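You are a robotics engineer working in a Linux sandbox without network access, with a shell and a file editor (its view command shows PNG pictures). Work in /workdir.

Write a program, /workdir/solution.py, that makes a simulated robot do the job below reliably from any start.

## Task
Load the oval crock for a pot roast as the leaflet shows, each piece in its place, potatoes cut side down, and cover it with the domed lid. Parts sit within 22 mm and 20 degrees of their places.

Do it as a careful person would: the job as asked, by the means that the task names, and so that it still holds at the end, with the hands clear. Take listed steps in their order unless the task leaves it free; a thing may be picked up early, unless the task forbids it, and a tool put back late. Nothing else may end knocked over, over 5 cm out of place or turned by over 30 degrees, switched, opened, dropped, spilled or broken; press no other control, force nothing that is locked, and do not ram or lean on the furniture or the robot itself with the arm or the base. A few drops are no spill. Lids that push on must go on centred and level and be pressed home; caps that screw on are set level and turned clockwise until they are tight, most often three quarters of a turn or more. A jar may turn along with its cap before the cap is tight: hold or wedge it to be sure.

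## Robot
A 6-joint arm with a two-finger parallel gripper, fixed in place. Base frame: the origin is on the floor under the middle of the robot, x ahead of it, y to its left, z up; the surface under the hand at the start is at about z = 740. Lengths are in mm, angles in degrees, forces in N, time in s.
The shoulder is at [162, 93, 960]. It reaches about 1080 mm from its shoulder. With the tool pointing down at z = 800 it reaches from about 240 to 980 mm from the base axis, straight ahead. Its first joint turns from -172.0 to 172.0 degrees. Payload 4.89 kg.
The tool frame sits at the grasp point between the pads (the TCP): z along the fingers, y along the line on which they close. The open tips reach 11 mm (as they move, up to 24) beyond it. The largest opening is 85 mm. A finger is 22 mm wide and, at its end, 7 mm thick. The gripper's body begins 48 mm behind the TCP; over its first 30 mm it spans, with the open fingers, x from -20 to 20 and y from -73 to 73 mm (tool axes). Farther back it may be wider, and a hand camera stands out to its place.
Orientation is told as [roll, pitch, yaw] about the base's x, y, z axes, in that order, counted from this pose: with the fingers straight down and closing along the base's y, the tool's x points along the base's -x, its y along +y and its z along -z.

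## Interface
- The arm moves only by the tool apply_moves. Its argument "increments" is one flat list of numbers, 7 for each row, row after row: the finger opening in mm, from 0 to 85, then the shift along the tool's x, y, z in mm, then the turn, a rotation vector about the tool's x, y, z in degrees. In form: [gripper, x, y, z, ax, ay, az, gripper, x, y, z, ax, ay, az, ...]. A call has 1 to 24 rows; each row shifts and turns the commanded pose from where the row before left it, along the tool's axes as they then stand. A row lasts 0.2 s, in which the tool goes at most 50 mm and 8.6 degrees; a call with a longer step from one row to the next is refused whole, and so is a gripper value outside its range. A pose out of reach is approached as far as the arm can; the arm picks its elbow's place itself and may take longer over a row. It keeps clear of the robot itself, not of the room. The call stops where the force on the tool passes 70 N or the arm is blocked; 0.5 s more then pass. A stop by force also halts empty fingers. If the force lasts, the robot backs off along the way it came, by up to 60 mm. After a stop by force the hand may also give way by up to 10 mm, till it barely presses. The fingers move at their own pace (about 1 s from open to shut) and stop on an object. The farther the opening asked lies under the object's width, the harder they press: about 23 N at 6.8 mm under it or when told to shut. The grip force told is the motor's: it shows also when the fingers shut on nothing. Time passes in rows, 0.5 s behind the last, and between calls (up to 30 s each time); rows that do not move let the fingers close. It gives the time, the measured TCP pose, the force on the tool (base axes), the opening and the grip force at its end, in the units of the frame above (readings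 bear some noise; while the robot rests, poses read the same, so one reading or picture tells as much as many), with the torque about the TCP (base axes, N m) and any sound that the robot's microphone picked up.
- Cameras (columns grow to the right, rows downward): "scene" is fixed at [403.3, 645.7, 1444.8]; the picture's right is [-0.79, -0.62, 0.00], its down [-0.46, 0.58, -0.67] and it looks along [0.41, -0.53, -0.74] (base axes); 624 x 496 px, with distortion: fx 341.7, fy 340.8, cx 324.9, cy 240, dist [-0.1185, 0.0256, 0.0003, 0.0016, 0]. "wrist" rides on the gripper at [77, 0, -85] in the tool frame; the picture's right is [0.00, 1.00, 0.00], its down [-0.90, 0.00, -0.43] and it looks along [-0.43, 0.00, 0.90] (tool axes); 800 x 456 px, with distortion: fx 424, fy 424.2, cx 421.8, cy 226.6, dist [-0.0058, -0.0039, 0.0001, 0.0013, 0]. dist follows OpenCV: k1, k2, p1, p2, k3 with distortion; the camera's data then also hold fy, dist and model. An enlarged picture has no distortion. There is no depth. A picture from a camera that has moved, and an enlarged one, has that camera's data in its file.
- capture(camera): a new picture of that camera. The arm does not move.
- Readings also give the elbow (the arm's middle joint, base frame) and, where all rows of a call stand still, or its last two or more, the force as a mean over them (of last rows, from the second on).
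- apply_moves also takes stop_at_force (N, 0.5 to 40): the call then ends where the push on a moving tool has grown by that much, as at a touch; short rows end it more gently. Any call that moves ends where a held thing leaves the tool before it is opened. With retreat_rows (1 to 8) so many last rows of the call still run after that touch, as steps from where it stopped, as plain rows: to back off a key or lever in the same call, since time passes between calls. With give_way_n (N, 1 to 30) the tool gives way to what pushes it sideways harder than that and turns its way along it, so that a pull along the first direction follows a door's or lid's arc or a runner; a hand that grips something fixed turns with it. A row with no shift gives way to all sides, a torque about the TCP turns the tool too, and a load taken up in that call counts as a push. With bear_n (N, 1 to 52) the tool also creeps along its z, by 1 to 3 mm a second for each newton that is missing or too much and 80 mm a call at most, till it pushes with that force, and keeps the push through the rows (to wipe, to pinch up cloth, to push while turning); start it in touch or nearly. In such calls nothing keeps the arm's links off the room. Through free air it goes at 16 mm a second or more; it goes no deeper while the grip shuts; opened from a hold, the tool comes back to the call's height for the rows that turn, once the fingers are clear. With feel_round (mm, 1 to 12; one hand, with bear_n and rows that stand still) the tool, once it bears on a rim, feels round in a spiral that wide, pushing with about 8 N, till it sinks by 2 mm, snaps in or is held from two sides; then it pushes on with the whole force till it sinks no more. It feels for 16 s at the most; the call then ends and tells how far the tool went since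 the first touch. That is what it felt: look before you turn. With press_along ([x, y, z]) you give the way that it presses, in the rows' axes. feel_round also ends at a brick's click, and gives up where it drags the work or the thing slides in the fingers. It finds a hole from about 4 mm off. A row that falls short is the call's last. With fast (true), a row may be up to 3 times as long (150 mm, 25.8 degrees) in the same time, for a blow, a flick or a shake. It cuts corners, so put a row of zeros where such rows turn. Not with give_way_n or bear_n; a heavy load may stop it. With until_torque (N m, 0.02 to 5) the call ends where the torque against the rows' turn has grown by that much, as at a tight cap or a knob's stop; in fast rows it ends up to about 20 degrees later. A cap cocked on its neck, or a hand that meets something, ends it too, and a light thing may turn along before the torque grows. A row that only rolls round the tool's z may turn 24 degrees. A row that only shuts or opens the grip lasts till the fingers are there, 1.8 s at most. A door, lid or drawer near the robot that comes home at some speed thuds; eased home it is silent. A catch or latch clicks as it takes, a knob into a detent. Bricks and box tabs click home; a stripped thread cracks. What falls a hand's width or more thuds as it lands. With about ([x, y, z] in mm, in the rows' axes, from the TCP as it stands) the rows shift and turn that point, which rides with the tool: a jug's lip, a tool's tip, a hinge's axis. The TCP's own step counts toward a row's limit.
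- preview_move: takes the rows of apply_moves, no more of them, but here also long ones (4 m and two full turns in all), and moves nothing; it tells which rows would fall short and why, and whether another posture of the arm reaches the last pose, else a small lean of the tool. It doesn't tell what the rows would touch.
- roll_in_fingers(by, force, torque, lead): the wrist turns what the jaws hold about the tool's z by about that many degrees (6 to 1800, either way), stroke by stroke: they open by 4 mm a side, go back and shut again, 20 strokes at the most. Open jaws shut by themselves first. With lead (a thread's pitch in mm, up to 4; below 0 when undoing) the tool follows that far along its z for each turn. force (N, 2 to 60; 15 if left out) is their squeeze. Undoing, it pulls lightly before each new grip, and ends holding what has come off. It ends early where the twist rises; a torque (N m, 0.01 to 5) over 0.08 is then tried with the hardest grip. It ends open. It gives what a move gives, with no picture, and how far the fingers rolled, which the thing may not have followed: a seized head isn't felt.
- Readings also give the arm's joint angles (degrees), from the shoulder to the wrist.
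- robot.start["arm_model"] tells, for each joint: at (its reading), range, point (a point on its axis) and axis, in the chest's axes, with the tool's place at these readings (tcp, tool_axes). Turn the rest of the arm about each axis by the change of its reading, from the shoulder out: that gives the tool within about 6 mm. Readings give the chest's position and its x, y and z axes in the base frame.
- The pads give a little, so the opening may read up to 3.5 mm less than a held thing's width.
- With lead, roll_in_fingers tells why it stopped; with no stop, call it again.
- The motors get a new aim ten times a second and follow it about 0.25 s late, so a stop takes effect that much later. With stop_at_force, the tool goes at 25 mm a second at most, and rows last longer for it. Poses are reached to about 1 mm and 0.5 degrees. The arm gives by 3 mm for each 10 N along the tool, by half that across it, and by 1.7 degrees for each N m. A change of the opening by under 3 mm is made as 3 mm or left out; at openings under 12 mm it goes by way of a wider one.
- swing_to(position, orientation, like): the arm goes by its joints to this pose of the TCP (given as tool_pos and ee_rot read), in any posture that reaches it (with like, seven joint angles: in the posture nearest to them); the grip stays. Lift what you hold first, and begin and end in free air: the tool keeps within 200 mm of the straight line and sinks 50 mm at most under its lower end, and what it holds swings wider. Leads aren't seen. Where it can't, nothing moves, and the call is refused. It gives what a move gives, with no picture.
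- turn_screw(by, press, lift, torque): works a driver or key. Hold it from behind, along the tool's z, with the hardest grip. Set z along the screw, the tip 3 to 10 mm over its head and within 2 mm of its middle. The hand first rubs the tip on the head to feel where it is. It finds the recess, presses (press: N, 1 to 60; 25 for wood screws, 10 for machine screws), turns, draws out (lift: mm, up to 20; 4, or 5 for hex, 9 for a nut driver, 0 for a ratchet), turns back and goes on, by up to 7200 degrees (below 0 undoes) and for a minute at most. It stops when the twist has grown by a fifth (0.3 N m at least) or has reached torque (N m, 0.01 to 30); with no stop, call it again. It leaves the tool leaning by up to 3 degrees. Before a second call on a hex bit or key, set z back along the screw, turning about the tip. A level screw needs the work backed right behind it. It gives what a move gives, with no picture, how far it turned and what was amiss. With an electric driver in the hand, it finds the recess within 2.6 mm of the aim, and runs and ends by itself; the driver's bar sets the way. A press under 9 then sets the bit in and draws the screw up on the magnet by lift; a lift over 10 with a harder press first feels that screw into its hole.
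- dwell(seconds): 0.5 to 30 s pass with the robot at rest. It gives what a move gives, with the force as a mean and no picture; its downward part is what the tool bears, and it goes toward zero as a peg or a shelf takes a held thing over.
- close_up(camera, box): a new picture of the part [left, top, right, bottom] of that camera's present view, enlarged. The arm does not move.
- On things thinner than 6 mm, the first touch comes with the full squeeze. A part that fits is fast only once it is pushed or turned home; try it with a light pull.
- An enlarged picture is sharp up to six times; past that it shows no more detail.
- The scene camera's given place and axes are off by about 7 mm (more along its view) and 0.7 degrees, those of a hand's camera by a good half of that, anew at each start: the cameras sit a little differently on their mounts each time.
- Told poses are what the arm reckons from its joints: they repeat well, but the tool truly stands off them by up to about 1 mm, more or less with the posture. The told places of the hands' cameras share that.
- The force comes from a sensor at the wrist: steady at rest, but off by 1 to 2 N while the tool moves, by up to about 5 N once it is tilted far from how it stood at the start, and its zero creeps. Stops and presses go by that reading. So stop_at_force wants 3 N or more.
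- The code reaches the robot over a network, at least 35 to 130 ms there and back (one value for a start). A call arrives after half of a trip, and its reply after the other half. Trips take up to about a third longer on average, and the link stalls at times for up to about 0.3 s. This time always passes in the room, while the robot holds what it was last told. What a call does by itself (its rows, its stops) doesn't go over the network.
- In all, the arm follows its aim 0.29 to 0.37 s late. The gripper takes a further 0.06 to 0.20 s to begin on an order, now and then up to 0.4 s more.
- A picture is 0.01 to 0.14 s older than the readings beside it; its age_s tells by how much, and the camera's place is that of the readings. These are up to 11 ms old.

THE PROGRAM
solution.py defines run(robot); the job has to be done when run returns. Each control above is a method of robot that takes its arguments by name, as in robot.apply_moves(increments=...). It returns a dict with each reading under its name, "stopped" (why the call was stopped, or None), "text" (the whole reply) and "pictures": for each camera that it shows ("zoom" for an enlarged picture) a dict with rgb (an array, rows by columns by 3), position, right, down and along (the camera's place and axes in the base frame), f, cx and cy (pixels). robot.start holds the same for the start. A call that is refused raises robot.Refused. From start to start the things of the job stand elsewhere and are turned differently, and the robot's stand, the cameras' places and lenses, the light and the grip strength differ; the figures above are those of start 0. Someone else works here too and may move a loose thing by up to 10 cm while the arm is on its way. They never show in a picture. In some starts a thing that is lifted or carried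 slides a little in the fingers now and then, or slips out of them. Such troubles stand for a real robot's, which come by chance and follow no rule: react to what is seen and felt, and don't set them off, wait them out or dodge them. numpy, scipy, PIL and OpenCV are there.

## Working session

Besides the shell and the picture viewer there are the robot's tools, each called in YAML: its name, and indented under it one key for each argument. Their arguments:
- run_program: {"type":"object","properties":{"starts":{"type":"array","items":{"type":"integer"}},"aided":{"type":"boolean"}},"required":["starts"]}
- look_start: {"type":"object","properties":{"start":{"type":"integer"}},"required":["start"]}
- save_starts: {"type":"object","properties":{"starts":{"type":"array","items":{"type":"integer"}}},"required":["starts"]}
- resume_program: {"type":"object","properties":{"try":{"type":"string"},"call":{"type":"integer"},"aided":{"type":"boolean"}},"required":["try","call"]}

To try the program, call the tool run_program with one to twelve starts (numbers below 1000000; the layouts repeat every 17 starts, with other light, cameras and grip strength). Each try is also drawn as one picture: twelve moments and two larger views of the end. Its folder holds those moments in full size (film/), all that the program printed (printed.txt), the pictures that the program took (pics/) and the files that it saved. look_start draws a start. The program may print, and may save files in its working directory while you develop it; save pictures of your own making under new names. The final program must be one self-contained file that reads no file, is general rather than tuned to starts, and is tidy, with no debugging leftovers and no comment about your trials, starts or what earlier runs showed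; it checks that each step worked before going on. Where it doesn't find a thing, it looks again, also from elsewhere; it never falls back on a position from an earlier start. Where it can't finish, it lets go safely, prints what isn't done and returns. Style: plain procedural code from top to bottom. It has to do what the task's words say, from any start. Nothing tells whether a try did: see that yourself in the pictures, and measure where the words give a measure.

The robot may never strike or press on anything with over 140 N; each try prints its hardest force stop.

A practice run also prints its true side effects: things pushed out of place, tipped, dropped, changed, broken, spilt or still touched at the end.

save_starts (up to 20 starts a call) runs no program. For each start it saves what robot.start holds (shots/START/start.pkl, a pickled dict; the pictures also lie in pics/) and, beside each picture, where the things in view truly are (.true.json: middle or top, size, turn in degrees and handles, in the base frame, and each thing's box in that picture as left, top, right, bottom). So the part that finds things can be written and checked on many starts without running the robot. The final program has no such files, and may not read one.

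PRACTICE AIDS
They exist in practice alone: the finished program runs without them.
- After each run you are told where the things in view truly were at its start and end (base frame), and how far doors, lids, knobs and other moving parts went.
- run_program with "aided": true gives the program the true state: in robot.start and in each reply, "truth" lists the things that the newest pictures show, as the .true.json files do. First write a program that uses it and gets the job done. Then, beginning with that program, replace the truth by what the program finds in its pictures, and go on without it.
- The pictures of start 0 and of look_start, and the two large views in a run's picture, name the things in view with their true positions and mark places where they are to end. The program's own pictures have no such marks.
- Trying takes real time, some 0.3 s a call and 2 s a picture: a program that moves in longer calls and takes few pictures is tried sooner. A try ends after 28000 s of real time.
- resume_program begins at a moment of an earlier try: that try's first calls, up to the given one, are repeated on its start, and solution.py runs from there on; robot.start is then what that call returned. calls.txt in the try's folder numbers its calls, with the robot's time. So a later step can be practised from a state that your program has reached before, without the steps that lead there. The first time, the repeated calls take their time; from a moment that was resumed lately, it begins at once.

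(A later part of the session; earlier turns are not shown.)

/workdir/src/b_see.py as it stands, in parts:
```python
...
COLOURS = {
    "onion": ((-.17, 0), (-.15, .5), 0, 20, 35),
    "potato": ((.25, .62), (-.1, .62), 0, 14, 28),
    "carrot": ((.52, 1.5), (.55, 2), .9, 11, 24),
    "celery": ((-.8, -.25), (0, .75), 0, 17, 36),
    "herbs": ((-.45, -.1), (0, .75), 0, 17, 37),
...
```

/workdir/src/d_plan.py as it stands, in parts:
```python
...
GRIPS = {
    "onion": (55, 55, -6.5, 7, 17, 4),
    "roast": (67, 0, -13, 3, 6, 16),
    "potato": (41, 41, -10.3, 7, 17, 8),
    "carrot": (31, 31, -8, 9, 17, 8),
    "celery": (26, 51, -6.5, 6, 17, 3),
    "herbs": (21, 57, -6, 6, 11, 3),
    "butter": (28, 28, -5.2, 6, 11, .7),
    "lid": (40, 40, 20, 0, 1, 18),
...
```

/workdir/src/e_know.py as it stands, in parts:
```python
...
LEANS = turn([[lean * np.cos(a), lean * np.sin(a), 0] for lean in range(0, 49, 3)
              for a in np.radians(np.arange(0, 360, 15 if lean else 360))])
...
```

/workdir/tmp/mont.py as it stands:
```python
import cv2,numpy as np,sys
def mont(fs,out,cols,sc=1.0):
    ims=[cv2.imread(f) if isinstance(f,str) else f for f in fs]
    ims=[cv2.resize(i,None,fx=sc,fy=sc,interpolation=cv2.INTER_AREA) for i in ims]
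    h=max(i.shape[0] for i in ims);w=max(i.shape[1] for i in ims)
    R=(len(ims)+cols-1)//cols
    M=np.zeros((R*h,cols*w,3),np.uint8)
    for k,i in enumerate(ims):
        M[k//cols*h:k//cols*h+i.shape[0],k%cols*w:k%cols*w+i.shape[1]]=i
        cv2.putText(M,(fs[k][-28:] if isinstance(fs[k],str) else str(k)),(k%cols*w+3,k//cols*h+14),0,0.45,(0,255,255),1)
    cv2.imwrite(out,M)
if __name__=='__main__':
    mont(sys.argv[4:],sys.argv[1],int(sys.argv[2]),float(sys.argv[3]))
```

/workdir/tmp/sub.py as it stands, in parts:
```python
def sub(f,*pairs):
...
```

```bash
cd /workdir; cat src/e_know.py src/f_job.py; cat tmp/debug.py tmp/build.py
```

```text
# ---------------------------------------------------------------- keeping track of things

GOOD = .6  # the least quality of a fit that counts as seen


def all_of(world, kind):
    return [thing for thing in world["things"] if thing["kind"] == kind]


def forget(world, thing):
    world["things"] = others(world, thing)


def in_crock(world, point):
    crock = world["crock"]
    u, v, _ = (point - crock["centre"]) @ crock["axes"]
    return np.hypot(u / 165, v / 138) < 1


def on_table(world, u, v):
    """A point of the table, u to the left of the crock's first place and v behind it."""
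    return world["origin"] + u * np.cross(UP, world["away"]) + v * world["away"]


def ground_for(world, kind):
    """The height map of what a thing of this kind may lie on."""
    bases = ["board", "tray", "crock"] + {"roast": ["onion"], "lid": []}.get(kind, ["roast"])
    return height_map([thing for thing in world["things"] if thing["kind"] in bases])


LEANS = turn([[lean * np.cos(a), lean * np.sin(a), 0] for lean in range(0, 49, 3)
              for a in np.radians(np.arange(0, 360, 15 if lean else 360))])


def ways_to_rest(piece, ground):
    """How the piece would rest on uneven ground where it seems to be, and a little beside that."""
    kind = piece["kind"]
    sole = np.vstack([SHAPES[kind] * (share, share, 0) for share in np.linspace(.1, 1, 10)]) - half_height(kind) * UP
    axes = LEANS @ turn(heading(piece["axes"]) * UP)
    offsets = np.unique(sole.round(1), axis=0) @ axes.transpose(0, 2, 1)
    rim = 1.3 * offsets[0] * (1, 1, 0)
    rise = height_at(ground, piece["centre"] + rim)
    uphill = unit((rise - rise.mean()) @ rim)
    ways = []
    for shift in (0, -2.5, 2.5, -5, 5, -8, 8):
        centre = piece["centre"] + shift * uphill
        levels = (height_at(ground, centre + offsets) - offsets[..., 2]).max(1)
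        best = (levels + .5 * (1 - LEANS[:, 2, 2]) ** .5).argmin()
        ways.append(dict(piece, centre=np.r_[centre[:2], levels[best]], axes=axes[best]))
    return ways


def settle(piece, views, ground):
    """Fit a piece as resting on the ground, or freely if that suits the views much better."""
    kind = piece["kind"]
    for spans in ((12, 9, 6, 4), (5, 4, 3, 3)):
        level = levels_under(piece, ground, .3).max()
        piece = fit(set_on(new_thing(kind, piece["centre"], heading(piece["axes"])), level), views, FLAT, spans)
    if kind not in COLOURS:
        return piece
    if np.ptp(levels_under(piece, ground, 1.3)) > 3:
        pairs = [(way, fit(way, views, FLAT, (9, 6, 4, 3, 3))) for way in ways_to_rest(piece, ground)]
        _, piece = max(pairs, key=lambda pair: pair[1]["quality"] - .01 * np.linalg.norm(pair[0]["centre"] - pair[1]["centre"]))
    free = fit(piece, views, FREE, (8, 6, 4, 3, 3))
    piece = free if free["quality"] > piece["quality"] + .1 else piece
    piece["quality"] *= coloured_right(piece)
    return piece


def discover(world, views, centre, reach, kinds):
    """Add the small pieces of these kinds that the views show round the centre."""
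    ground = ground_for(world, "potato")
    found = []
    for level in sorted({TABLE + 20} | {points_of(roast)[:, 2].max() + 8 for roast in all_of(world, "roast")}):
        grid = grid_round(centre, reach, 2.0, level)
        channels, seen = top_view(views, grid)
        for kind in kinds:
            for spot in spots(kind, grid, channels, seen):
                if level == TABLE + 20 or height_at(ground, spot) > level - 40:
                    yaws = range(0, PERIODS.get(kind, 1), 45 if PERIODS.get(kind) == 180 else 30)
                    tries = [fit(new_thing(kind, spot - 6 * UP, yaw), views, FLAT) for yaw in yaws]
                    found.append(settle(max(tries, key=lambda piece: piece["quality"]), views, ground))
    for piece in sorted(found, key=lambda piece: -piece["quality"]):
        gaps = [np.linalg.norm(piece["centre"] - known["centre"]) for known in world["things"] if known["kind"] in COLOURS]
        if piece["quality"] > .75 and min(gaps, default=99) > 22 and piece["kind"] in missing(world):
            world["things"].append(piece)


def discover_large(world, kind, views, centre, reach):
    """Add the roast or the lid, if the views show it round the centre."""
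    ground = ground_for(world, kind)
    levels = (TABLE + 10, FLOOR + 16) if kind == "roast" else (TABLE, SEAT)
    found = [find_large(kind, views, np.r_[centre[:2], level + half_height(kind)], reach, range(0, 180, 10), 4.0)
             for level in levels]
    best = max((settle_large(world, thing, views, ground) for thing in found), key=lambda thing: thing["quality"])
    if best["quality"] > GOOD:
        world["things"].append(best)


def settle_large(world, thing, views, ground):
    if thing["kind"] == "roast":
        return settle(thing, views, ground)
    level = SEAT if in_crock(world, thing["centre"]) else TABLE
    return fit(set_on(new_thing("lid", thing["centre"], heading(thing["axes"])), level), views, FLAT)


def confirm(world, thing, views):
    """Fit a known thing anew, or forget it if it is not there. Gives whether it is."""
    ground = ground_for(world, thing["kind"])
    seen = settle(thing, views, ground) if thing["kind"] in COLOURS else settle_large(world, thing, views, ground)
    there = seen["quality"] > (GOOD if np.linalg.norm(seen["centre"] - thing["centre"]) > 5 else GOOD - .2)
    if there:
        thing.update(seen)
    else:
        forget(world, thing)
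    return there


def missing(world):
    return [kind for kind, places in STEPS.items() if len(all_of(world, kind)) < len(places)]


def seek(world, views, centre, reach):
    """Seek in the views whatever is missing."""
    for kind in {"roast", "lid"}.intersection(missing(world)):
        discover_large(world, kind, views, centre, reach)
    kinds = [kind for kind in missing(world) if kind in COLOURS]
    if kinds:
        discover(world, views, centre, reach, kinds)
    mark_work_area(world)


def find_crock(world):
    """Look over the table from high up until the crock shows. Gives it, or None."""
    views = []
    for bearings, pitch in (((-35, 0, 35), -5), ((70, 18, -18, -70), -15)):
        for bearing in bearings:
            travel(world, unwrapped([*(SHOULDER + turn(bearing * UP) @ (440, 0, 240)), 0, pitch, bearing]))
            views.append(snap(world))
        crock = find_large("crock", views, [650, 0, TABLE + 36], 650, range(0, 180, 10))
        if crock["quality"] > .3:
            views.append(look_at(world, crock["centre"], 480))
            crock = fit(crock, views[-1:], FLAT + (0, 0, 15, 0, 0, 0), (16, 12, 9, 6, 4, 4))
            if crock["quality"] > GOOD:
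                crock = dict(set_on(crock, TABLE), views=views)
                calibrate([crock], world["mount"])
                return crock, views
    return None, views


# Where to look from the crock, as (to the left, behind, the picture's turn).
FOOD_LOOKS = ((-240, -210, 0), (-240, 0, -60), (-240, 190, 0), (-480, 190, 60), (-480, 0, 0), (-480, -210, 60))
MORE_LOOKS = ((-620, -100, 90), (-620, 150, 90), (-360, 280, 0), (-360, -100, 90), (0, -260, 0), (0, 190, 90),
              (260, 150, 0), (260, -200, 0), (520, 0, 0))


def look_over(world, looks, distance):
    return [look_at(world, on_table(world, u, v), distance, across=turn(twist * UP) @ world["away"])
            for u, v, twist in looks]


def survey(world):
    """Find the crock, all that stands round it and how the camera sits. Gives whether the crock was found."""
    crock, views = find_crock(world)
    if crock is None:
        return False
    world["crock"], world["things"] = crock, [crock]
    world["origin"] = np.r_[crock["centre"][:2], TABLE + 10]
    world["away"] = crock["axes"][:, 1] * np.sign(crock["axes"][:, 1] @ crock["centre"])
    views += look_over(world, ((400, -80, 0), (0, 60, 0), (0, -120, 70)), 500) + look_over(world, FOOD_LOOKS, 380)

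    left = np.degrees(np.arctan2(world["away"][0], -world["away"][1]))
    for kind, u, v, level, yaw in (("board", -400, -70, 5, 90), ("tray", 0, -250, 5, 0), ("leaflet", 0, 230, 0, 180)):
        centre = np.r_[on_table(world, u, v)[:2], TABLE + level]
        thing = find_large(kind, views, centre, 160, left + yaw + np.arange(-24, 25, 4))
        if thing["quality"] > .4:
            world["things"].append(thing)
    crock.update(fit(crock, views, FLAT))
    discover(world, views[-7:], on_table(world, -380, -30), 480, COLOURS)
    calibrate([thing for thing in world["things"] if len(thing["views"]) > 1 and thing["kind"] != "leaflet"], world["mount"])

    world["things"] = [thing for thing in world["things"] if thing["kind"] not in COLOURS]
    for thing in world["things"]:
        thing.update(fit(thing, views, FLAT))
    discover_large(world, "roast", views[-9:], on_table(world, 0, -250), 200)
    discover_large(world, "lid", views[-10:], on_table(world, 400, -80), 200)
    discover(world, views[-7:], on_table(world, -380, -30), 480, COLOURS)
    mark_work_area(world)
    return True


def inspect_crock(world, sight=-UP):
    """Look into the crock, and bring it and what it holds up to date. Gives whether it was seen."""
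    crock = world["crock"]
    for distance in (400, 520):
        views = [look_at(world, np.r_[crock["centre"][:2], FLOOR + 20], distance, sight, crock["axes"][:, 0])]
        seen = fit(crock, views, FLAT)
        if seen["quality"] < .75:
            again = find_large("crock", views, crock["centre"], 160, heading(crock["axes"]) + np.arange(-40, 41, 8))
            seen = max(seen, again, key=lambda thing: thing["quality"])
        if seen["quality"] > GOOD:
            break
    else:
        return False
    contents = [thing for thing in world["things"] if thing["kind"] in STEPS and in_crock(world, thing["centre"])]
    change = seen["axes"] @ crock["axes"].T
    for thing in contents:
        thing.update(centre=seen["centre"] + change @ (thing["centre"] - crock["centre"]), axes=change @ thing["axes"])
    crock.update(seen)
    if not world["held"]:
        for thing in sorted(contents, key=lambda thing: list(STEPS).index(thing["kind"])):
            if not covered(world, thing):
                confirm(world, thing, views)
        seek(world, views, crock["centre"], 220)
    return True


def covered(world, thing):
    """Whether the roast or the lid lies over a thing in the crock."""
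    covers = ["lid"] * (thing["kind"] != "lid") + ["roast"] * (thing["kind"] == "onion")
    return any(in_crock(world, cover["centre"]) for kind in covers for cover in all_of(world, kind))


def inspect_spot(world, point):
    """Look at a spot from two sides, and bring what lies round it up to date."""
    if in_crock(world, point):
        inspect_crock(world)
        return
    point = np.r_[point[:2], TABLE + 15]
    views = [look_at(world, point, 430, tip * world["away"] - UP, turn(twist * UP) @ world["away"])
             for tip, twist in ((0, 90), (.3, 0))]
    for thing in all_of(world, "tray") + all_of(world, "board"):
        if np.linalg.norm(thing["centre"] - point) < 150 and fit(thing, views, FLAT)["quality"] < GOOD:
            again = find_large(thing["kind"], views, thing["centre"], 130, heading(thing["axes"]) + np.arange(-40, 41, 5))
            thing.update(again if again["quality"] > GOOD else {})
    for thing in list(world["things"]):
        if thing["kind"] in STEPS and np.linalg.norm(thing["centre"] - point) < 130 and not in_crock(world, thing["centre"]):
            confirm(world, thing, views)
    seek(world, views, point, 300)


def search(world, kind):
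    """Look all over for a missing thing, from the crock outward. Gives whether it turned up."""
    count = len(all_of(world, kind))
    for tip in (0, .3, -.3):
        inspect_crock(world, tip * world["away"] - UP)
        if len(all_of(world, kind)) > count:
            return True
    looks = FOOD_LOOKS + MORE_LOOKS
    for look in looks[::-1] if kind in ("roast", "lid") else looks:
        seek(world, look_over(world, [look], 400 if kind in COLOURS else 520), on_table(world, *look[:2]), 330)
        if len(all_of(world, kind)) > count:
            inspect_spot(world, all_of(world, kind)[-1]["centre"])
        if len(all_of(world, kind)) > count:
            return True
    return False


# ---------------------------------------------------------------- the job

def places_of(world, kind):
    """The kind's places as they now lie, each as a thing standing there."""
    crock = world["crock"]
    roasts = [roast for roast in all_of(world, "roast") if in_crock(world, roast["centre"])]
    base = roasts[0] if kind in ON_ROAST and roasts else crock
    yaw = heading(base["axes"])
    level = {"roast": FLOOR + 16, "lid": SEAT}.get(kind, FLOOR)
    places = [new_thing(kind, base["centre"] + turn(yaw * UP) @ (u, v, 0), yaw + twist) for u, v, twist in STEPS[kind]]
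    if base is not crock:
        return [set_on(place, levels_under(place, height_map([base]), .5).max()) for place in places]
    return [set_on(place, level) for place in places]


def sits_at(piece, place):
    kind = piece["kind"]
    room, angle = (5.5, 6) if kind == "lid" else (15, 14)
    twist = wrap(heading(piece["axes"]) - heading(place["axes"]), PERIODS[kind]) if kind in PERIODS else 0
    return (np.linalg.norm(piece["centre"] - place["centre"]) < room and abs(twist) < angle
            and angle_of(piece["axes"][2, 2]) < 20)


def work_left(world, kind):
    """The kind's empty places, and its pieces that are in none."""
    pieces, places = all_of(world, kind), places_of(world, kind)
    return ([place for place in places if not any(sits_at(piece, place) for piece in pieces)],
            [piece for piece in pieces if not any(sits_at(piece, place) for place in places)])


def plan_move(world, piece, places):
    """Choose a grip and a target: one of the places, or a free spot for a change of grip.

    Gives a dict of what was chosen, or None if the piece cannot be gripped.
    """
    kind, heights = piece["kind"], obstacles(world, piece)
    if kind in COLOURS and kind not in ON_ROAST:
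        places = [roomiest(place, heights) for place in places]
    targets = [(place, rate_holds(world, place, heights, RELEASE, False), 0) for place in places]
    if kind in COLOURS and not piece.get("staged"):
        spot = free_spot(world, piece)
        for yaw in range(0, PERIODS.get(kind, 1), 45):
            target = new_thing(kind, spot, yaw)
            targets.append((target, rate_holds(world, target, heights, RELEASE, False), 14))
    plans = []
    for spare, extra in ((16, 0), (8, 4)):
        costs, positions, widths = rate_holds(world, piece, heights, spare, True)
        for target, (release_costs, _, _), detour in targets:
            cost, grip, release = best_pair(kind, costs, release_costs)
            if np.isfinite(cost):
                plans.append({"cost": cost + extra + detour, "grip": grip, "release": release, "target": target,
                              "pose": pose_of(positions[grip], piece["axes"] @ HOLD_AXES[grip]),
                              "width": widths[grip], "spare": spare, "staging": detour > 0})
    return min(plans, key=lambda plan: plan["cost"], default=None)


def aim(world, piece):
    """From just over a piece, fit it again. Gives how far it has shifted and turned, or None if it is gone."""
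    view = snap(world)
    if piece["kind"] == "lid":
        knob = new_thing("knob", piece["centre"] + 35.5 * UP)
        seen = fit(knob, [view], FLAT)
        seen = dict(piece, centre=piece["centre"] + seen["centre"] - knob["centre"], quality=seen["quality"])
    elif angle_of(piece["axes"][2, 2]) < 1:
        seen = fit(piece, [view], FLAT)
    else:
        seen = fit(piece, [view], FLAT)
        if np.linalg.norm(seen["centre"] - piece["centre"]) < 5:
            seen = fit(seen, [view] + piece["views"], FREE, (5, 4, 3, 3))
    if seen["quality"] < GOOD - .1 or np.linalg.norm(seen["centre"] - piece["centre"]) > 12:
        return None
    shift, twist = seen["centre"] - piece["centre"], wrap(heading(seen["axes"]) - heading(piece["axes"]))
    piece.update(seen)
    return shift, twist * (piece["kind"] in PERIODS)


def holding(world, width):
    return world["squeeze"] > .35 and abs(world["gap"] - width + 2) < 7


def grip(world, kind, width):
    """Close on a piece step by step, until the squeeze just holds it.

    Butter needs finer steps than the fingers can make at once, so they open a little in between.
    """
    for under in np.arange(-.4, 5.5, .8) if kind == "butter" else (2.5, 5.7, 8.9):
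        if kind == "butter" and under > 0:
            set_fingers(world, width + 4)
        set_fingers(world, width - under)
        if world["squeeze"] > GRIPS[kind][5]:
            return


def pick(world, piece, plan):
    """Grip the piece as planned and lift it. Gives whether it is in the hand."""
    pose, approach = plan["pose"], HOVER * unit(piece["axes"][:, 2] + UP)
    world["opening"] = min(plan["width"] + plan["spare"], 85.0)
    if not travel(world, within_reach(raised(pose, approach)[None])[0]):
        world["failed"].append(pose)
        return False
    change = aim(world, piece)
    if change is None:
        return False
    pose = pose + np.r_[change[0], 0, 0, change[1]]
    go_straight(world, raised(pose, .7 * approach), 15)
    steps = np.vstack([paced(np.array([world["pose"], raised(pose, 5 * UP)]), 5), raised(pose, 2.5 * UP), pose])
    if follow(world, steps, stop_at_force=5) and world["pose"][2] < pose[2] + 4:
        go_straight(world, raised(world["pose"], 1.5 * UP), 5)
    if world["pose"][2] < pose[2] + 5.5:
        grip(world, piece["kind"], plan["width"])
        if holding(world, plan["width"]):
            forget(world, piece)
            take_in_hand(world, piece)
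            plan["pose"] = world["pose"]
            if not go_straight(world, raised(world["pose"], 25 * UP), 8) and holding(world, plan["width"]):
                return True
            world["held"] = None
        set_fingers(world, plan["width"] + plan["spare"])
    world["failed"].append(pose)
    go_straight(world, raised(world["pose"], approach), 15)
    return False


def release_pose(world, target, hold):
    """The pose at which the held thing stands on the target, with the hand in that hold of it."""
    held, axes = world["held"], target["axes"] @ HOLD_AXES[hold]
    piece = set_on(dict(held, centre=target["centre"], axes=axes @ held["axes"]), points_of(target)[:, 2].min())
    return pose_of(piece["centre"] - axes @ held["centre"], axes)


def set_down(world, pose, width):
    """Lower the held thing until it rests at the pose, let go and rise. Gives whether it went so.

    The lid is let go just over its seat, as pressing it there would shove the crock.
    """
    start, beyond = world["pose"], {"roast": 6, "lid": -2.5}.get(world["held"]["kind"], 2.5)
    steps = np.vstack([paced(within_reach(np.linspace(np.r_[pose[:2], start[2], pose[3:]], raised(pose, 7 * UP), 8)), 5),
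                       paced(np.array([raised(pose, 7 * UP), raised(pose, -beyond * UP)]), 1.3)])
    if not go_straight(world, np.r_[pose[:2], start[2], pose[3:]], 15):
        follow(world, steps, stop_at_force=4)
    rests = bool(world["held"]) and world["pose"][2] < pose[2] + 7
    if rests:
        piece = carried(world)
        world["things"].append(new_thing(piece["kind"], piece["centre"], heading(piece["axes"])))
        world["held"] = None
        set_fingers(world, width + RELEASE)
    go_straight(world, np.r_[world["pose"][:2], start[2], world["pose"][3:]], 15)
    return rests


def put(world, plan):
    """Carry the held thing to the plan's target and set it down. Gives whether it went so."""
    pose = release_pose(world, plan["target"], plan["release"])
    if not travel(world, raised(pose, 30 * UP), stay_high=True) or not holding(world, plan["width"]):
        return False
    view = snap(world)
    if not set_down(world, pose, plan["width"]):
        world["failed"].append(pose)
        return False
    world["things"][-1]["staged"] = plan["staging"]
    return True


def move(world, piece, plan):
    """One attempt to bring a piece to the plan's target, and a look at what came of it."""
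    origin = piece["centre"].copy()
    if not pick(world, piece, plan):
        inspect_spot(world, origin)
        return
    if put(world, plan):
        inspect_spot(world, plan["target"]["centre"])
        return
    if world["held"] and travel(world, raised(plan["pose"], 30 * UP), stay_high=True):
        set_down(world, plan["pose"], plan["width"])
    last = world["pose"][:3]
    world["held"] = None
    inspect_spot(world, last)
    inspect_crock(world)


def load(world):
    """Fill the places in the leaflet's order. Gives the kinds that are not done."""
    attempts = dict.fromkeys(STEPS, 0)
    while True:
        undone = [kind for kind in STEPS if work_left(world, kind)[0]]
        if not undone or attempts[undone[0]] > 6 + 3 * len(STEPS[undone[0]]):
            return undone
        kind = undone[0]
        attempts[kind] += 1
        places, pieces = work_left(world, kind)
        pieces.sort(key=lambda piece: (not piece.get("staged"), not in_crock(world, piece["centre"]),
                                       -np.linalg.norm(piece["centre"] - SHOULDER)))
        for piece in pieces:
            plan = plan_move(world, piece, places)
            if plan:
                move(world, piece, plan)
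                break
        else:
            if pieces:
                inspect_spot(world, pieces[0]["centre"])
            elif not search(world, kind):
                return undone


def run(robot):
    world = {"robot": robot, "opening": 85.0, "held": None, "mount": np.zeros(6), "things": [], "failed": [],
             "outside": np.zeros(CELLS, np.float32)}
    note(world, robot.start)
    undone = load(world) if survey(world) else list(STEPS)
    print("Not done: " + ", ".join(undone) if undone else "The crock is loaded and covered.")


# ================================================================ DEV ONLY
import pickle, time, traceback
np.set_printoptions(precision=1, suppress=True, linewidth=170)
LOG = []; DBG = {"n": 0, "pic": 0, "truth": [], "t": 0, "shots": []}
def log(*a):
    line = "[%d %.0f] " % (DBG["n"], DBG["t"]) + " ".join(str(x) for x in a)
    with open("log.txt", "a") as f: f.write(line + "\n")
def brief(t):
    return "%s%s y%.0f t%.0f q%.2f" % (t["kind"], t["centre"], heading(t["axes"]), angle_of(t["axes"][2, 2]), t["quality"])
def true_near(t):
    L = [x for x in DBG["truth"] if t["kind"][:4] in x["name"]]
    if not L: return ""
    x = min(L, key=lambda x: np.linalg.norm(x["centre"] - t["centre"]))
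    return "err%s ty%s tt%s sz%s" % (t["centre"] - x["centre"], x["yaw"], x["tilt"], x["size"] if t["kind"] in ("celery", "herbs", "butter") else "")
class Spy:
    def __init__(s, r): s.r = r; s.start = r.start; s.Refused = r.Refused
    def __getattr__(s, name):
        def call(**k):
            reply = getattr(s.r, name)(**k); DBG["n"] += 1; DBG["t"] = reply.get("time", DBG["t"])
            if name == "capture":
                DBG["pic"] += 1; DBG["truth"] = reply.get("truth", [])
                c = [np.array(x["centre"]) for x in DBG["truth"] if "crock" in x["name"]]
                if c:
                    if np.linalg.norm(c[0] - DBG.get("crock", c[0])) > 2.5: log("  CROCKMOVED", c[0] - DBG["crock"])
                    DBG["crock"] = c[0]
            if reply.get("stopped"): log("   stop:", "touch" if "as much as was asked" in reply["stopped"] else reply["stopped"][:150], np.array(reply["tool_pos"]), "F", np.array(reply["wrist_force"]))
            if "sound" in reply.get("text", "") or "heard" in reply.get("text", ""): log("   text:", [l for l in reply["text"].split("\n") if "sound" in l or "heard" in l])
            if "wrist_force" in reply: DBG["last"] = reply
            return reply
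        return call
def hook(name, after=None, before=None):
    f = globals()[name]
    def g(*a, **k):
        if before: before(*a, **k)
        r = f(*a, **k)
        if after: after(r, *a, **k)
        return r
    globals()[name] = g
def strip(t): return {k: v for k, v in t.items() if k != "views"}
def _snap(r, w):
    DBG["shots"].append(dict(pic=DBG["pic"], call=DBG["n"], pose=w["pose"].copy(), gap=w["gap"], mount=w["mount"].copy(), truth=DBG["truth"],
                             things=[strip(t) for t in w["things"]], held=w["held"] and strip(carried(w))))
hook("snap", _snap)
hook("survey", lambda r, w: log("survey", r, "mount", w["mount"], "missing", missing(w), "\n   " + "\n   ".join(brief(t) for t in w["things"])))
hook("move", before=lambda w, p, pl: log("MOVE", brief(p), "->", pl["target"]["centre"], "cost %.1f" % pl["cost"], HOLDS[pl["grip"]], HOLDS[pl["release"]], "staging" * pl["staging"]))
hook("aim", lambda r, w, p: log("  aim pic", DBG["pic"], r and (r[0], round(float(r[1]))), "q%.2f" % p["quality"], true_near(p)))
def _fingers(r, w, o): DBG.setdefault("f", []).append("%.1f>%.1f(%.1f)" % (o, w["gap"], w["squeeze"]))
hook("set_fingers", _fingers)
hook("grip", lambda r, w, k, *a: log("  grip", k, " ".join(DBG["f"][::2] if k == "butter" else DBG["f"]), w["pose"]), lambda *a: DBG.update(f=[]))
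hook("pick", lambda r, w, *a: log("  pick", r, "gap %.1f" % w["gap"], "F", np.array(DBG["last"]["wrist_force"])))
hook("set_down", before=lambda w, pose, *a: log("  set_down pic", DBG["pic"], pose, w["held"] and true_near(carried(w))))
hook("put", lambda r, w, *a: r or log("  PUT FAILED gap %.1f" % w["gap"]))
hook("travel", lambda r, w, goal, **k: r or log("  TRAVEL FAILED", w["pose"], goal))
hook("confirm", lambda r, w, t, v: r or log("  LOST", brief(t), true_near(t)))
hook("search", before=lambda w, k: log("SEARCH", k))
def _found(w, *a): DBG["known"] = [id(t) for t in w["things"]]
hook("seek", lambda r, w, *a: [log("  FOUND", brief(t), true_near(t)) for t in w["things"] if id(t) not in DBG["known"]], _found)
def _inspected(r, w, *a):
    t = w["things"][-1]
    log("  inspected pic", DBG["pic"], brief(t), true_near(t), "crock q%.2f" % w["crock"]["quality"], true_near(w["crock"])[:22])
    DBG["world"] = w
hook("inspect_crock", _inspected)
_run = run
def run(robot):
    t0 = time.process_time()
    try: _run(Spy(robot))
    except Exception: log(traceback.format_exc()); print(traceback.format_exc()[-600:])
    pickle.dump(DBG["shots"], open("shots.pkl", "wb"))
    text = open("log.txt").read()
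    print("t=%.0f cpu=%.0f calls=%d" % (DBG["t"], time.process_time() - t0, DBG["n"]), {k: text.count(k) for k in ("MOVE", "staging", "pick False", "PUT FAILED", "TRAVEL FAILED", "LOST", "SEARCH", "left the tool", "CROCKMOVED") if k in text})
import glob,sys
s=''.join(open(f).read() for f in sorted(glob.glob('/workdir/src/*.py')))
if len(sys.argv)<2 or sys.argv[1]!='final': s+=open('/workdir/tmp/debug.py').read()
if len(sys.argv)>2: s+=open(sys.argv[2]).read()
compile(s,'s','exec');open('/workdir/solution.py','w').write(s);print(len(s.split('\n')),'lines')
```

View /workdir/start0/pics/000_scene.png

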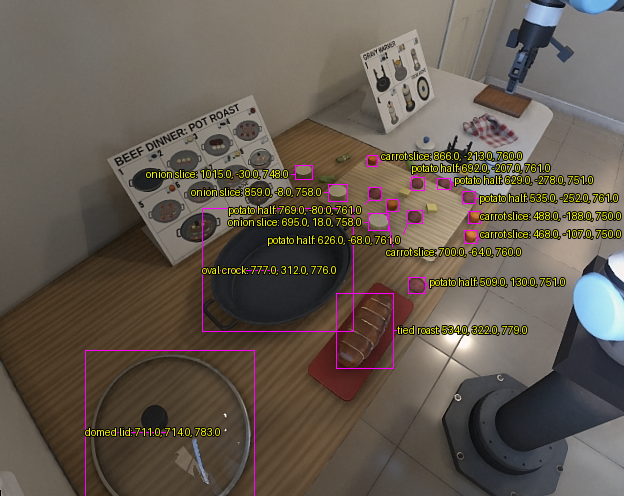

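```bash
cd /workdir; cat tmp/lib.py tmp/sub.py tmp/show.py tmp/odd.py; ls runs; ls runs/019_start3 | head -20
```

```text
import glob,pickle,sys,time,os
src=''.join(open(f).read() for f in sorted(glob.glob('/workdir/src/*.py')))
exec(compile(src,'sol','exec'))
np.set_printoptions(precision=1,suppress=True,linewidth=170)
sys.path.insert(0,'/workdir/tmp')
from mont import mont
def load(s,mount=None):
    T,o=pickle.load(open(glob.glob(f'/workdir/runs/00[789]_start{s}/survey.pkl')[0],'rb'))
    mount=np.zeros(6) if mount is None else mount
    vs=[make_view(p,p['pose'],85,mount) for p in o]
    for v,p in zip(vs,o): v['rgb']=p['rgb']
    return T,vs,mount
STARTS=[0,1,2,3,4,5,6,7,8,9,10,11,13,16]
def draw(v,things,span=5):
    im=np.clip(v['rgb'][:,:,::-1]*1.2,0,255).astype(np.uint8)
    c,_=cv2.findContours(v['free'],cv2.RETR_LIST,cv2.CHAIN_APPROX_NONE);cv2.drawContours(im,c,-1,(255,0,0),1)
    for t in things:
        P,N,sh,st=edge_points(t,v,span)
        for q,s_,w in zip(project(v,P),sh,st):
            cv2.circle(im,(int(round(q[0])),int(round(q[1]))),1,(0,255,0) if abs(s_)<2 and w>.5 else (0,0,255),-1)
    return im
import json
def run_views(run,idx=None):
    sh=pickle.load(open(f'/workdir/runs/{run}/shots.pkl','rb'))
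    fs=sorted(glob.glob(f'/workdir/runs/{run}/pics/*wrist.png'))
    fs=fs[len(fs)-len(sh):]
    out={}
    for s,f in zip(sh,fs):
        if idx is not None and s['pic'] not in idx: continue
        p=json.load(open(f[:-4]+'.json'));p['rgb']=cv2.imread(f)[:,:,::-1]
        v=make_view(p,s['pose'],s['gap'],sh[-1]['mount']);v['rgb']=p['rgb'];v['shot']=s;out[s['pic']]=v
    return out
def sub(f,*pairs):
    f='/workdir/'+f;s=open(f).read()
    for a,b in pairs:
        if isinstance(a,tuple):
            i=s.index(a[0]);j=s.index(a[1],i) if a[1] else len(s);s=s[:i]+b+s[j:]
        else:
            assert a in s,(f,a)
            s=s.replace(a,b)
    open(f,'w').write(s)
# show.py run cols scale pic...  : pictures with the outlines of what was known at the NEXT picture (or -n: at this one)
exec(open('/workdir/tmp/lib.py').read())
run=sys.argv[1];cols=int(sys.argv[2]);sc=float(sys.argv[3]);raw='-r' in sys.argv;now='-n' in sys.argv
idx=[int(a) for a in sys.argv[4:] if a[0]!='-']
V=run_views(run,idx);sh={s['pic']:s for s in pickle.load(open(f'/workdir/runs/{run}/shots.pkl','rb'))}
ims=[]
for i in idx:
    s=sh[i] if now else sh.get(i+1,sh[i]);th=s['things']+([sh[i]['held']] if sh[i]['held'] else [])
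    ims.append(np.clip(V[i]['rgb'][:,:,::-1]*1.3,0,255).astype(np.uint8) if raw else draw(V[i],[t for t in th if t['kind'] not in('leaflet',)]))
mont(ims,'/workdir/tmp/a.png',cols,sc)
# odd.py run [pattern]: print only the moves with something unusual
import sys,re
txt=open(f'/workdir/runs/{sys.argv[1]}/log.txt').read()
blocks=re.split(r'(?m)^(?=\[\d+ \d+\] MOVE)',txt)
pat=sys.argv[2] if len(sys.argv)>2 else 'False|FAILED|LOST|SEARCH|FOUND|Trace|staging|text:|stop: s|CROCKM'
for b in blocks[1:]:
    if re.search(pat,b):
        for l in b.rstrip().split('\n'):
            l=re.sub(r' +',' ',l).replace('[ ','[').replace(' ]',']').replace(' sz','');l=re.sub(r'crock (q\S+) err.*',r'crock \1',l)
            print(l[:175])
        print()
002_start1
003_start0
004_start3
005_start0
006_start15
007_start16
007_start5
008_start0
008_start1
008_start10
008_start11
008_start13
008_start2
008_start3
008_start4
008_start6
008_start7
008_start8
008_start9
009_start0
010_start0
011_start0
012_start0
013_start0
014_start1
014_start2
014_start3
014_start4
015_start2
016_start2
017_start4
018_start4
019_start12
019_start14
019_start2
019_start3
019_start5
019_start6
020_start2
021_start2
022_start2
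calls.txt
film
film.png
log.txt
pics
printed.txt
shots.pkl
solution.py
```

```bash
cd /workdir; cat > tmp/e1.py <<'EOF'
from sub import sub
sub('src/e_know.py',
('''        best = (levels + .5 * (1 - LEANS[:, 2, 2]) ** .5).argmin()
''','''        best = (levels + .5 * (1 - LEANS[:, 2, 2]) ** .5 + 99 * (LEANS[:, :, 2] @ uphill > .06)).argmin()
'''),
('pair[1]["quality"] - .01 * np','pair[1]["quality"] - .005 * np'))
sub('src/d_plan.py',
('"herbs": (21, 57, -6, 6, 11, 3)','"herbs": (23, 57, -6, 6, 11, 3)'),
('"butter": (28, 28, -5.2, 6, 11, .7)','"butter": (28, 28, -5.2, 6, 11, .35)'))
sub('src/f_job.py',
('''def holding(world, width):
    return world["squeeze"] > .35 and abs(world["gap"] - width + 2) < 7
''','''def holding(world, kind, width):
    return world["squeeze"] > min(GRIPS[kind][5] / 2, 1) and abs(world["gap"] - width + 2) < 7
'''),
('np.arange(-.4, 5.5, .8) if kind','np.arange(-.4, 7) if kind'),
('holding(world, plan["width"])','holding(world, plan["target"]["kind"], plan["width"])'),
('''    rests = bool(world["held"]) and world["pose"][2] < pose[2] + 7
''','''    rests = bool(world["held"]) and world["pose"][2] < pose[2] + (14 if world["held"]["kind"] in COLOURS else 7)
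'''),
)
EOF
cd tmp && python3 e1.py && cd .. && python3 tmp/build.py
```

```text
1319 lines
```

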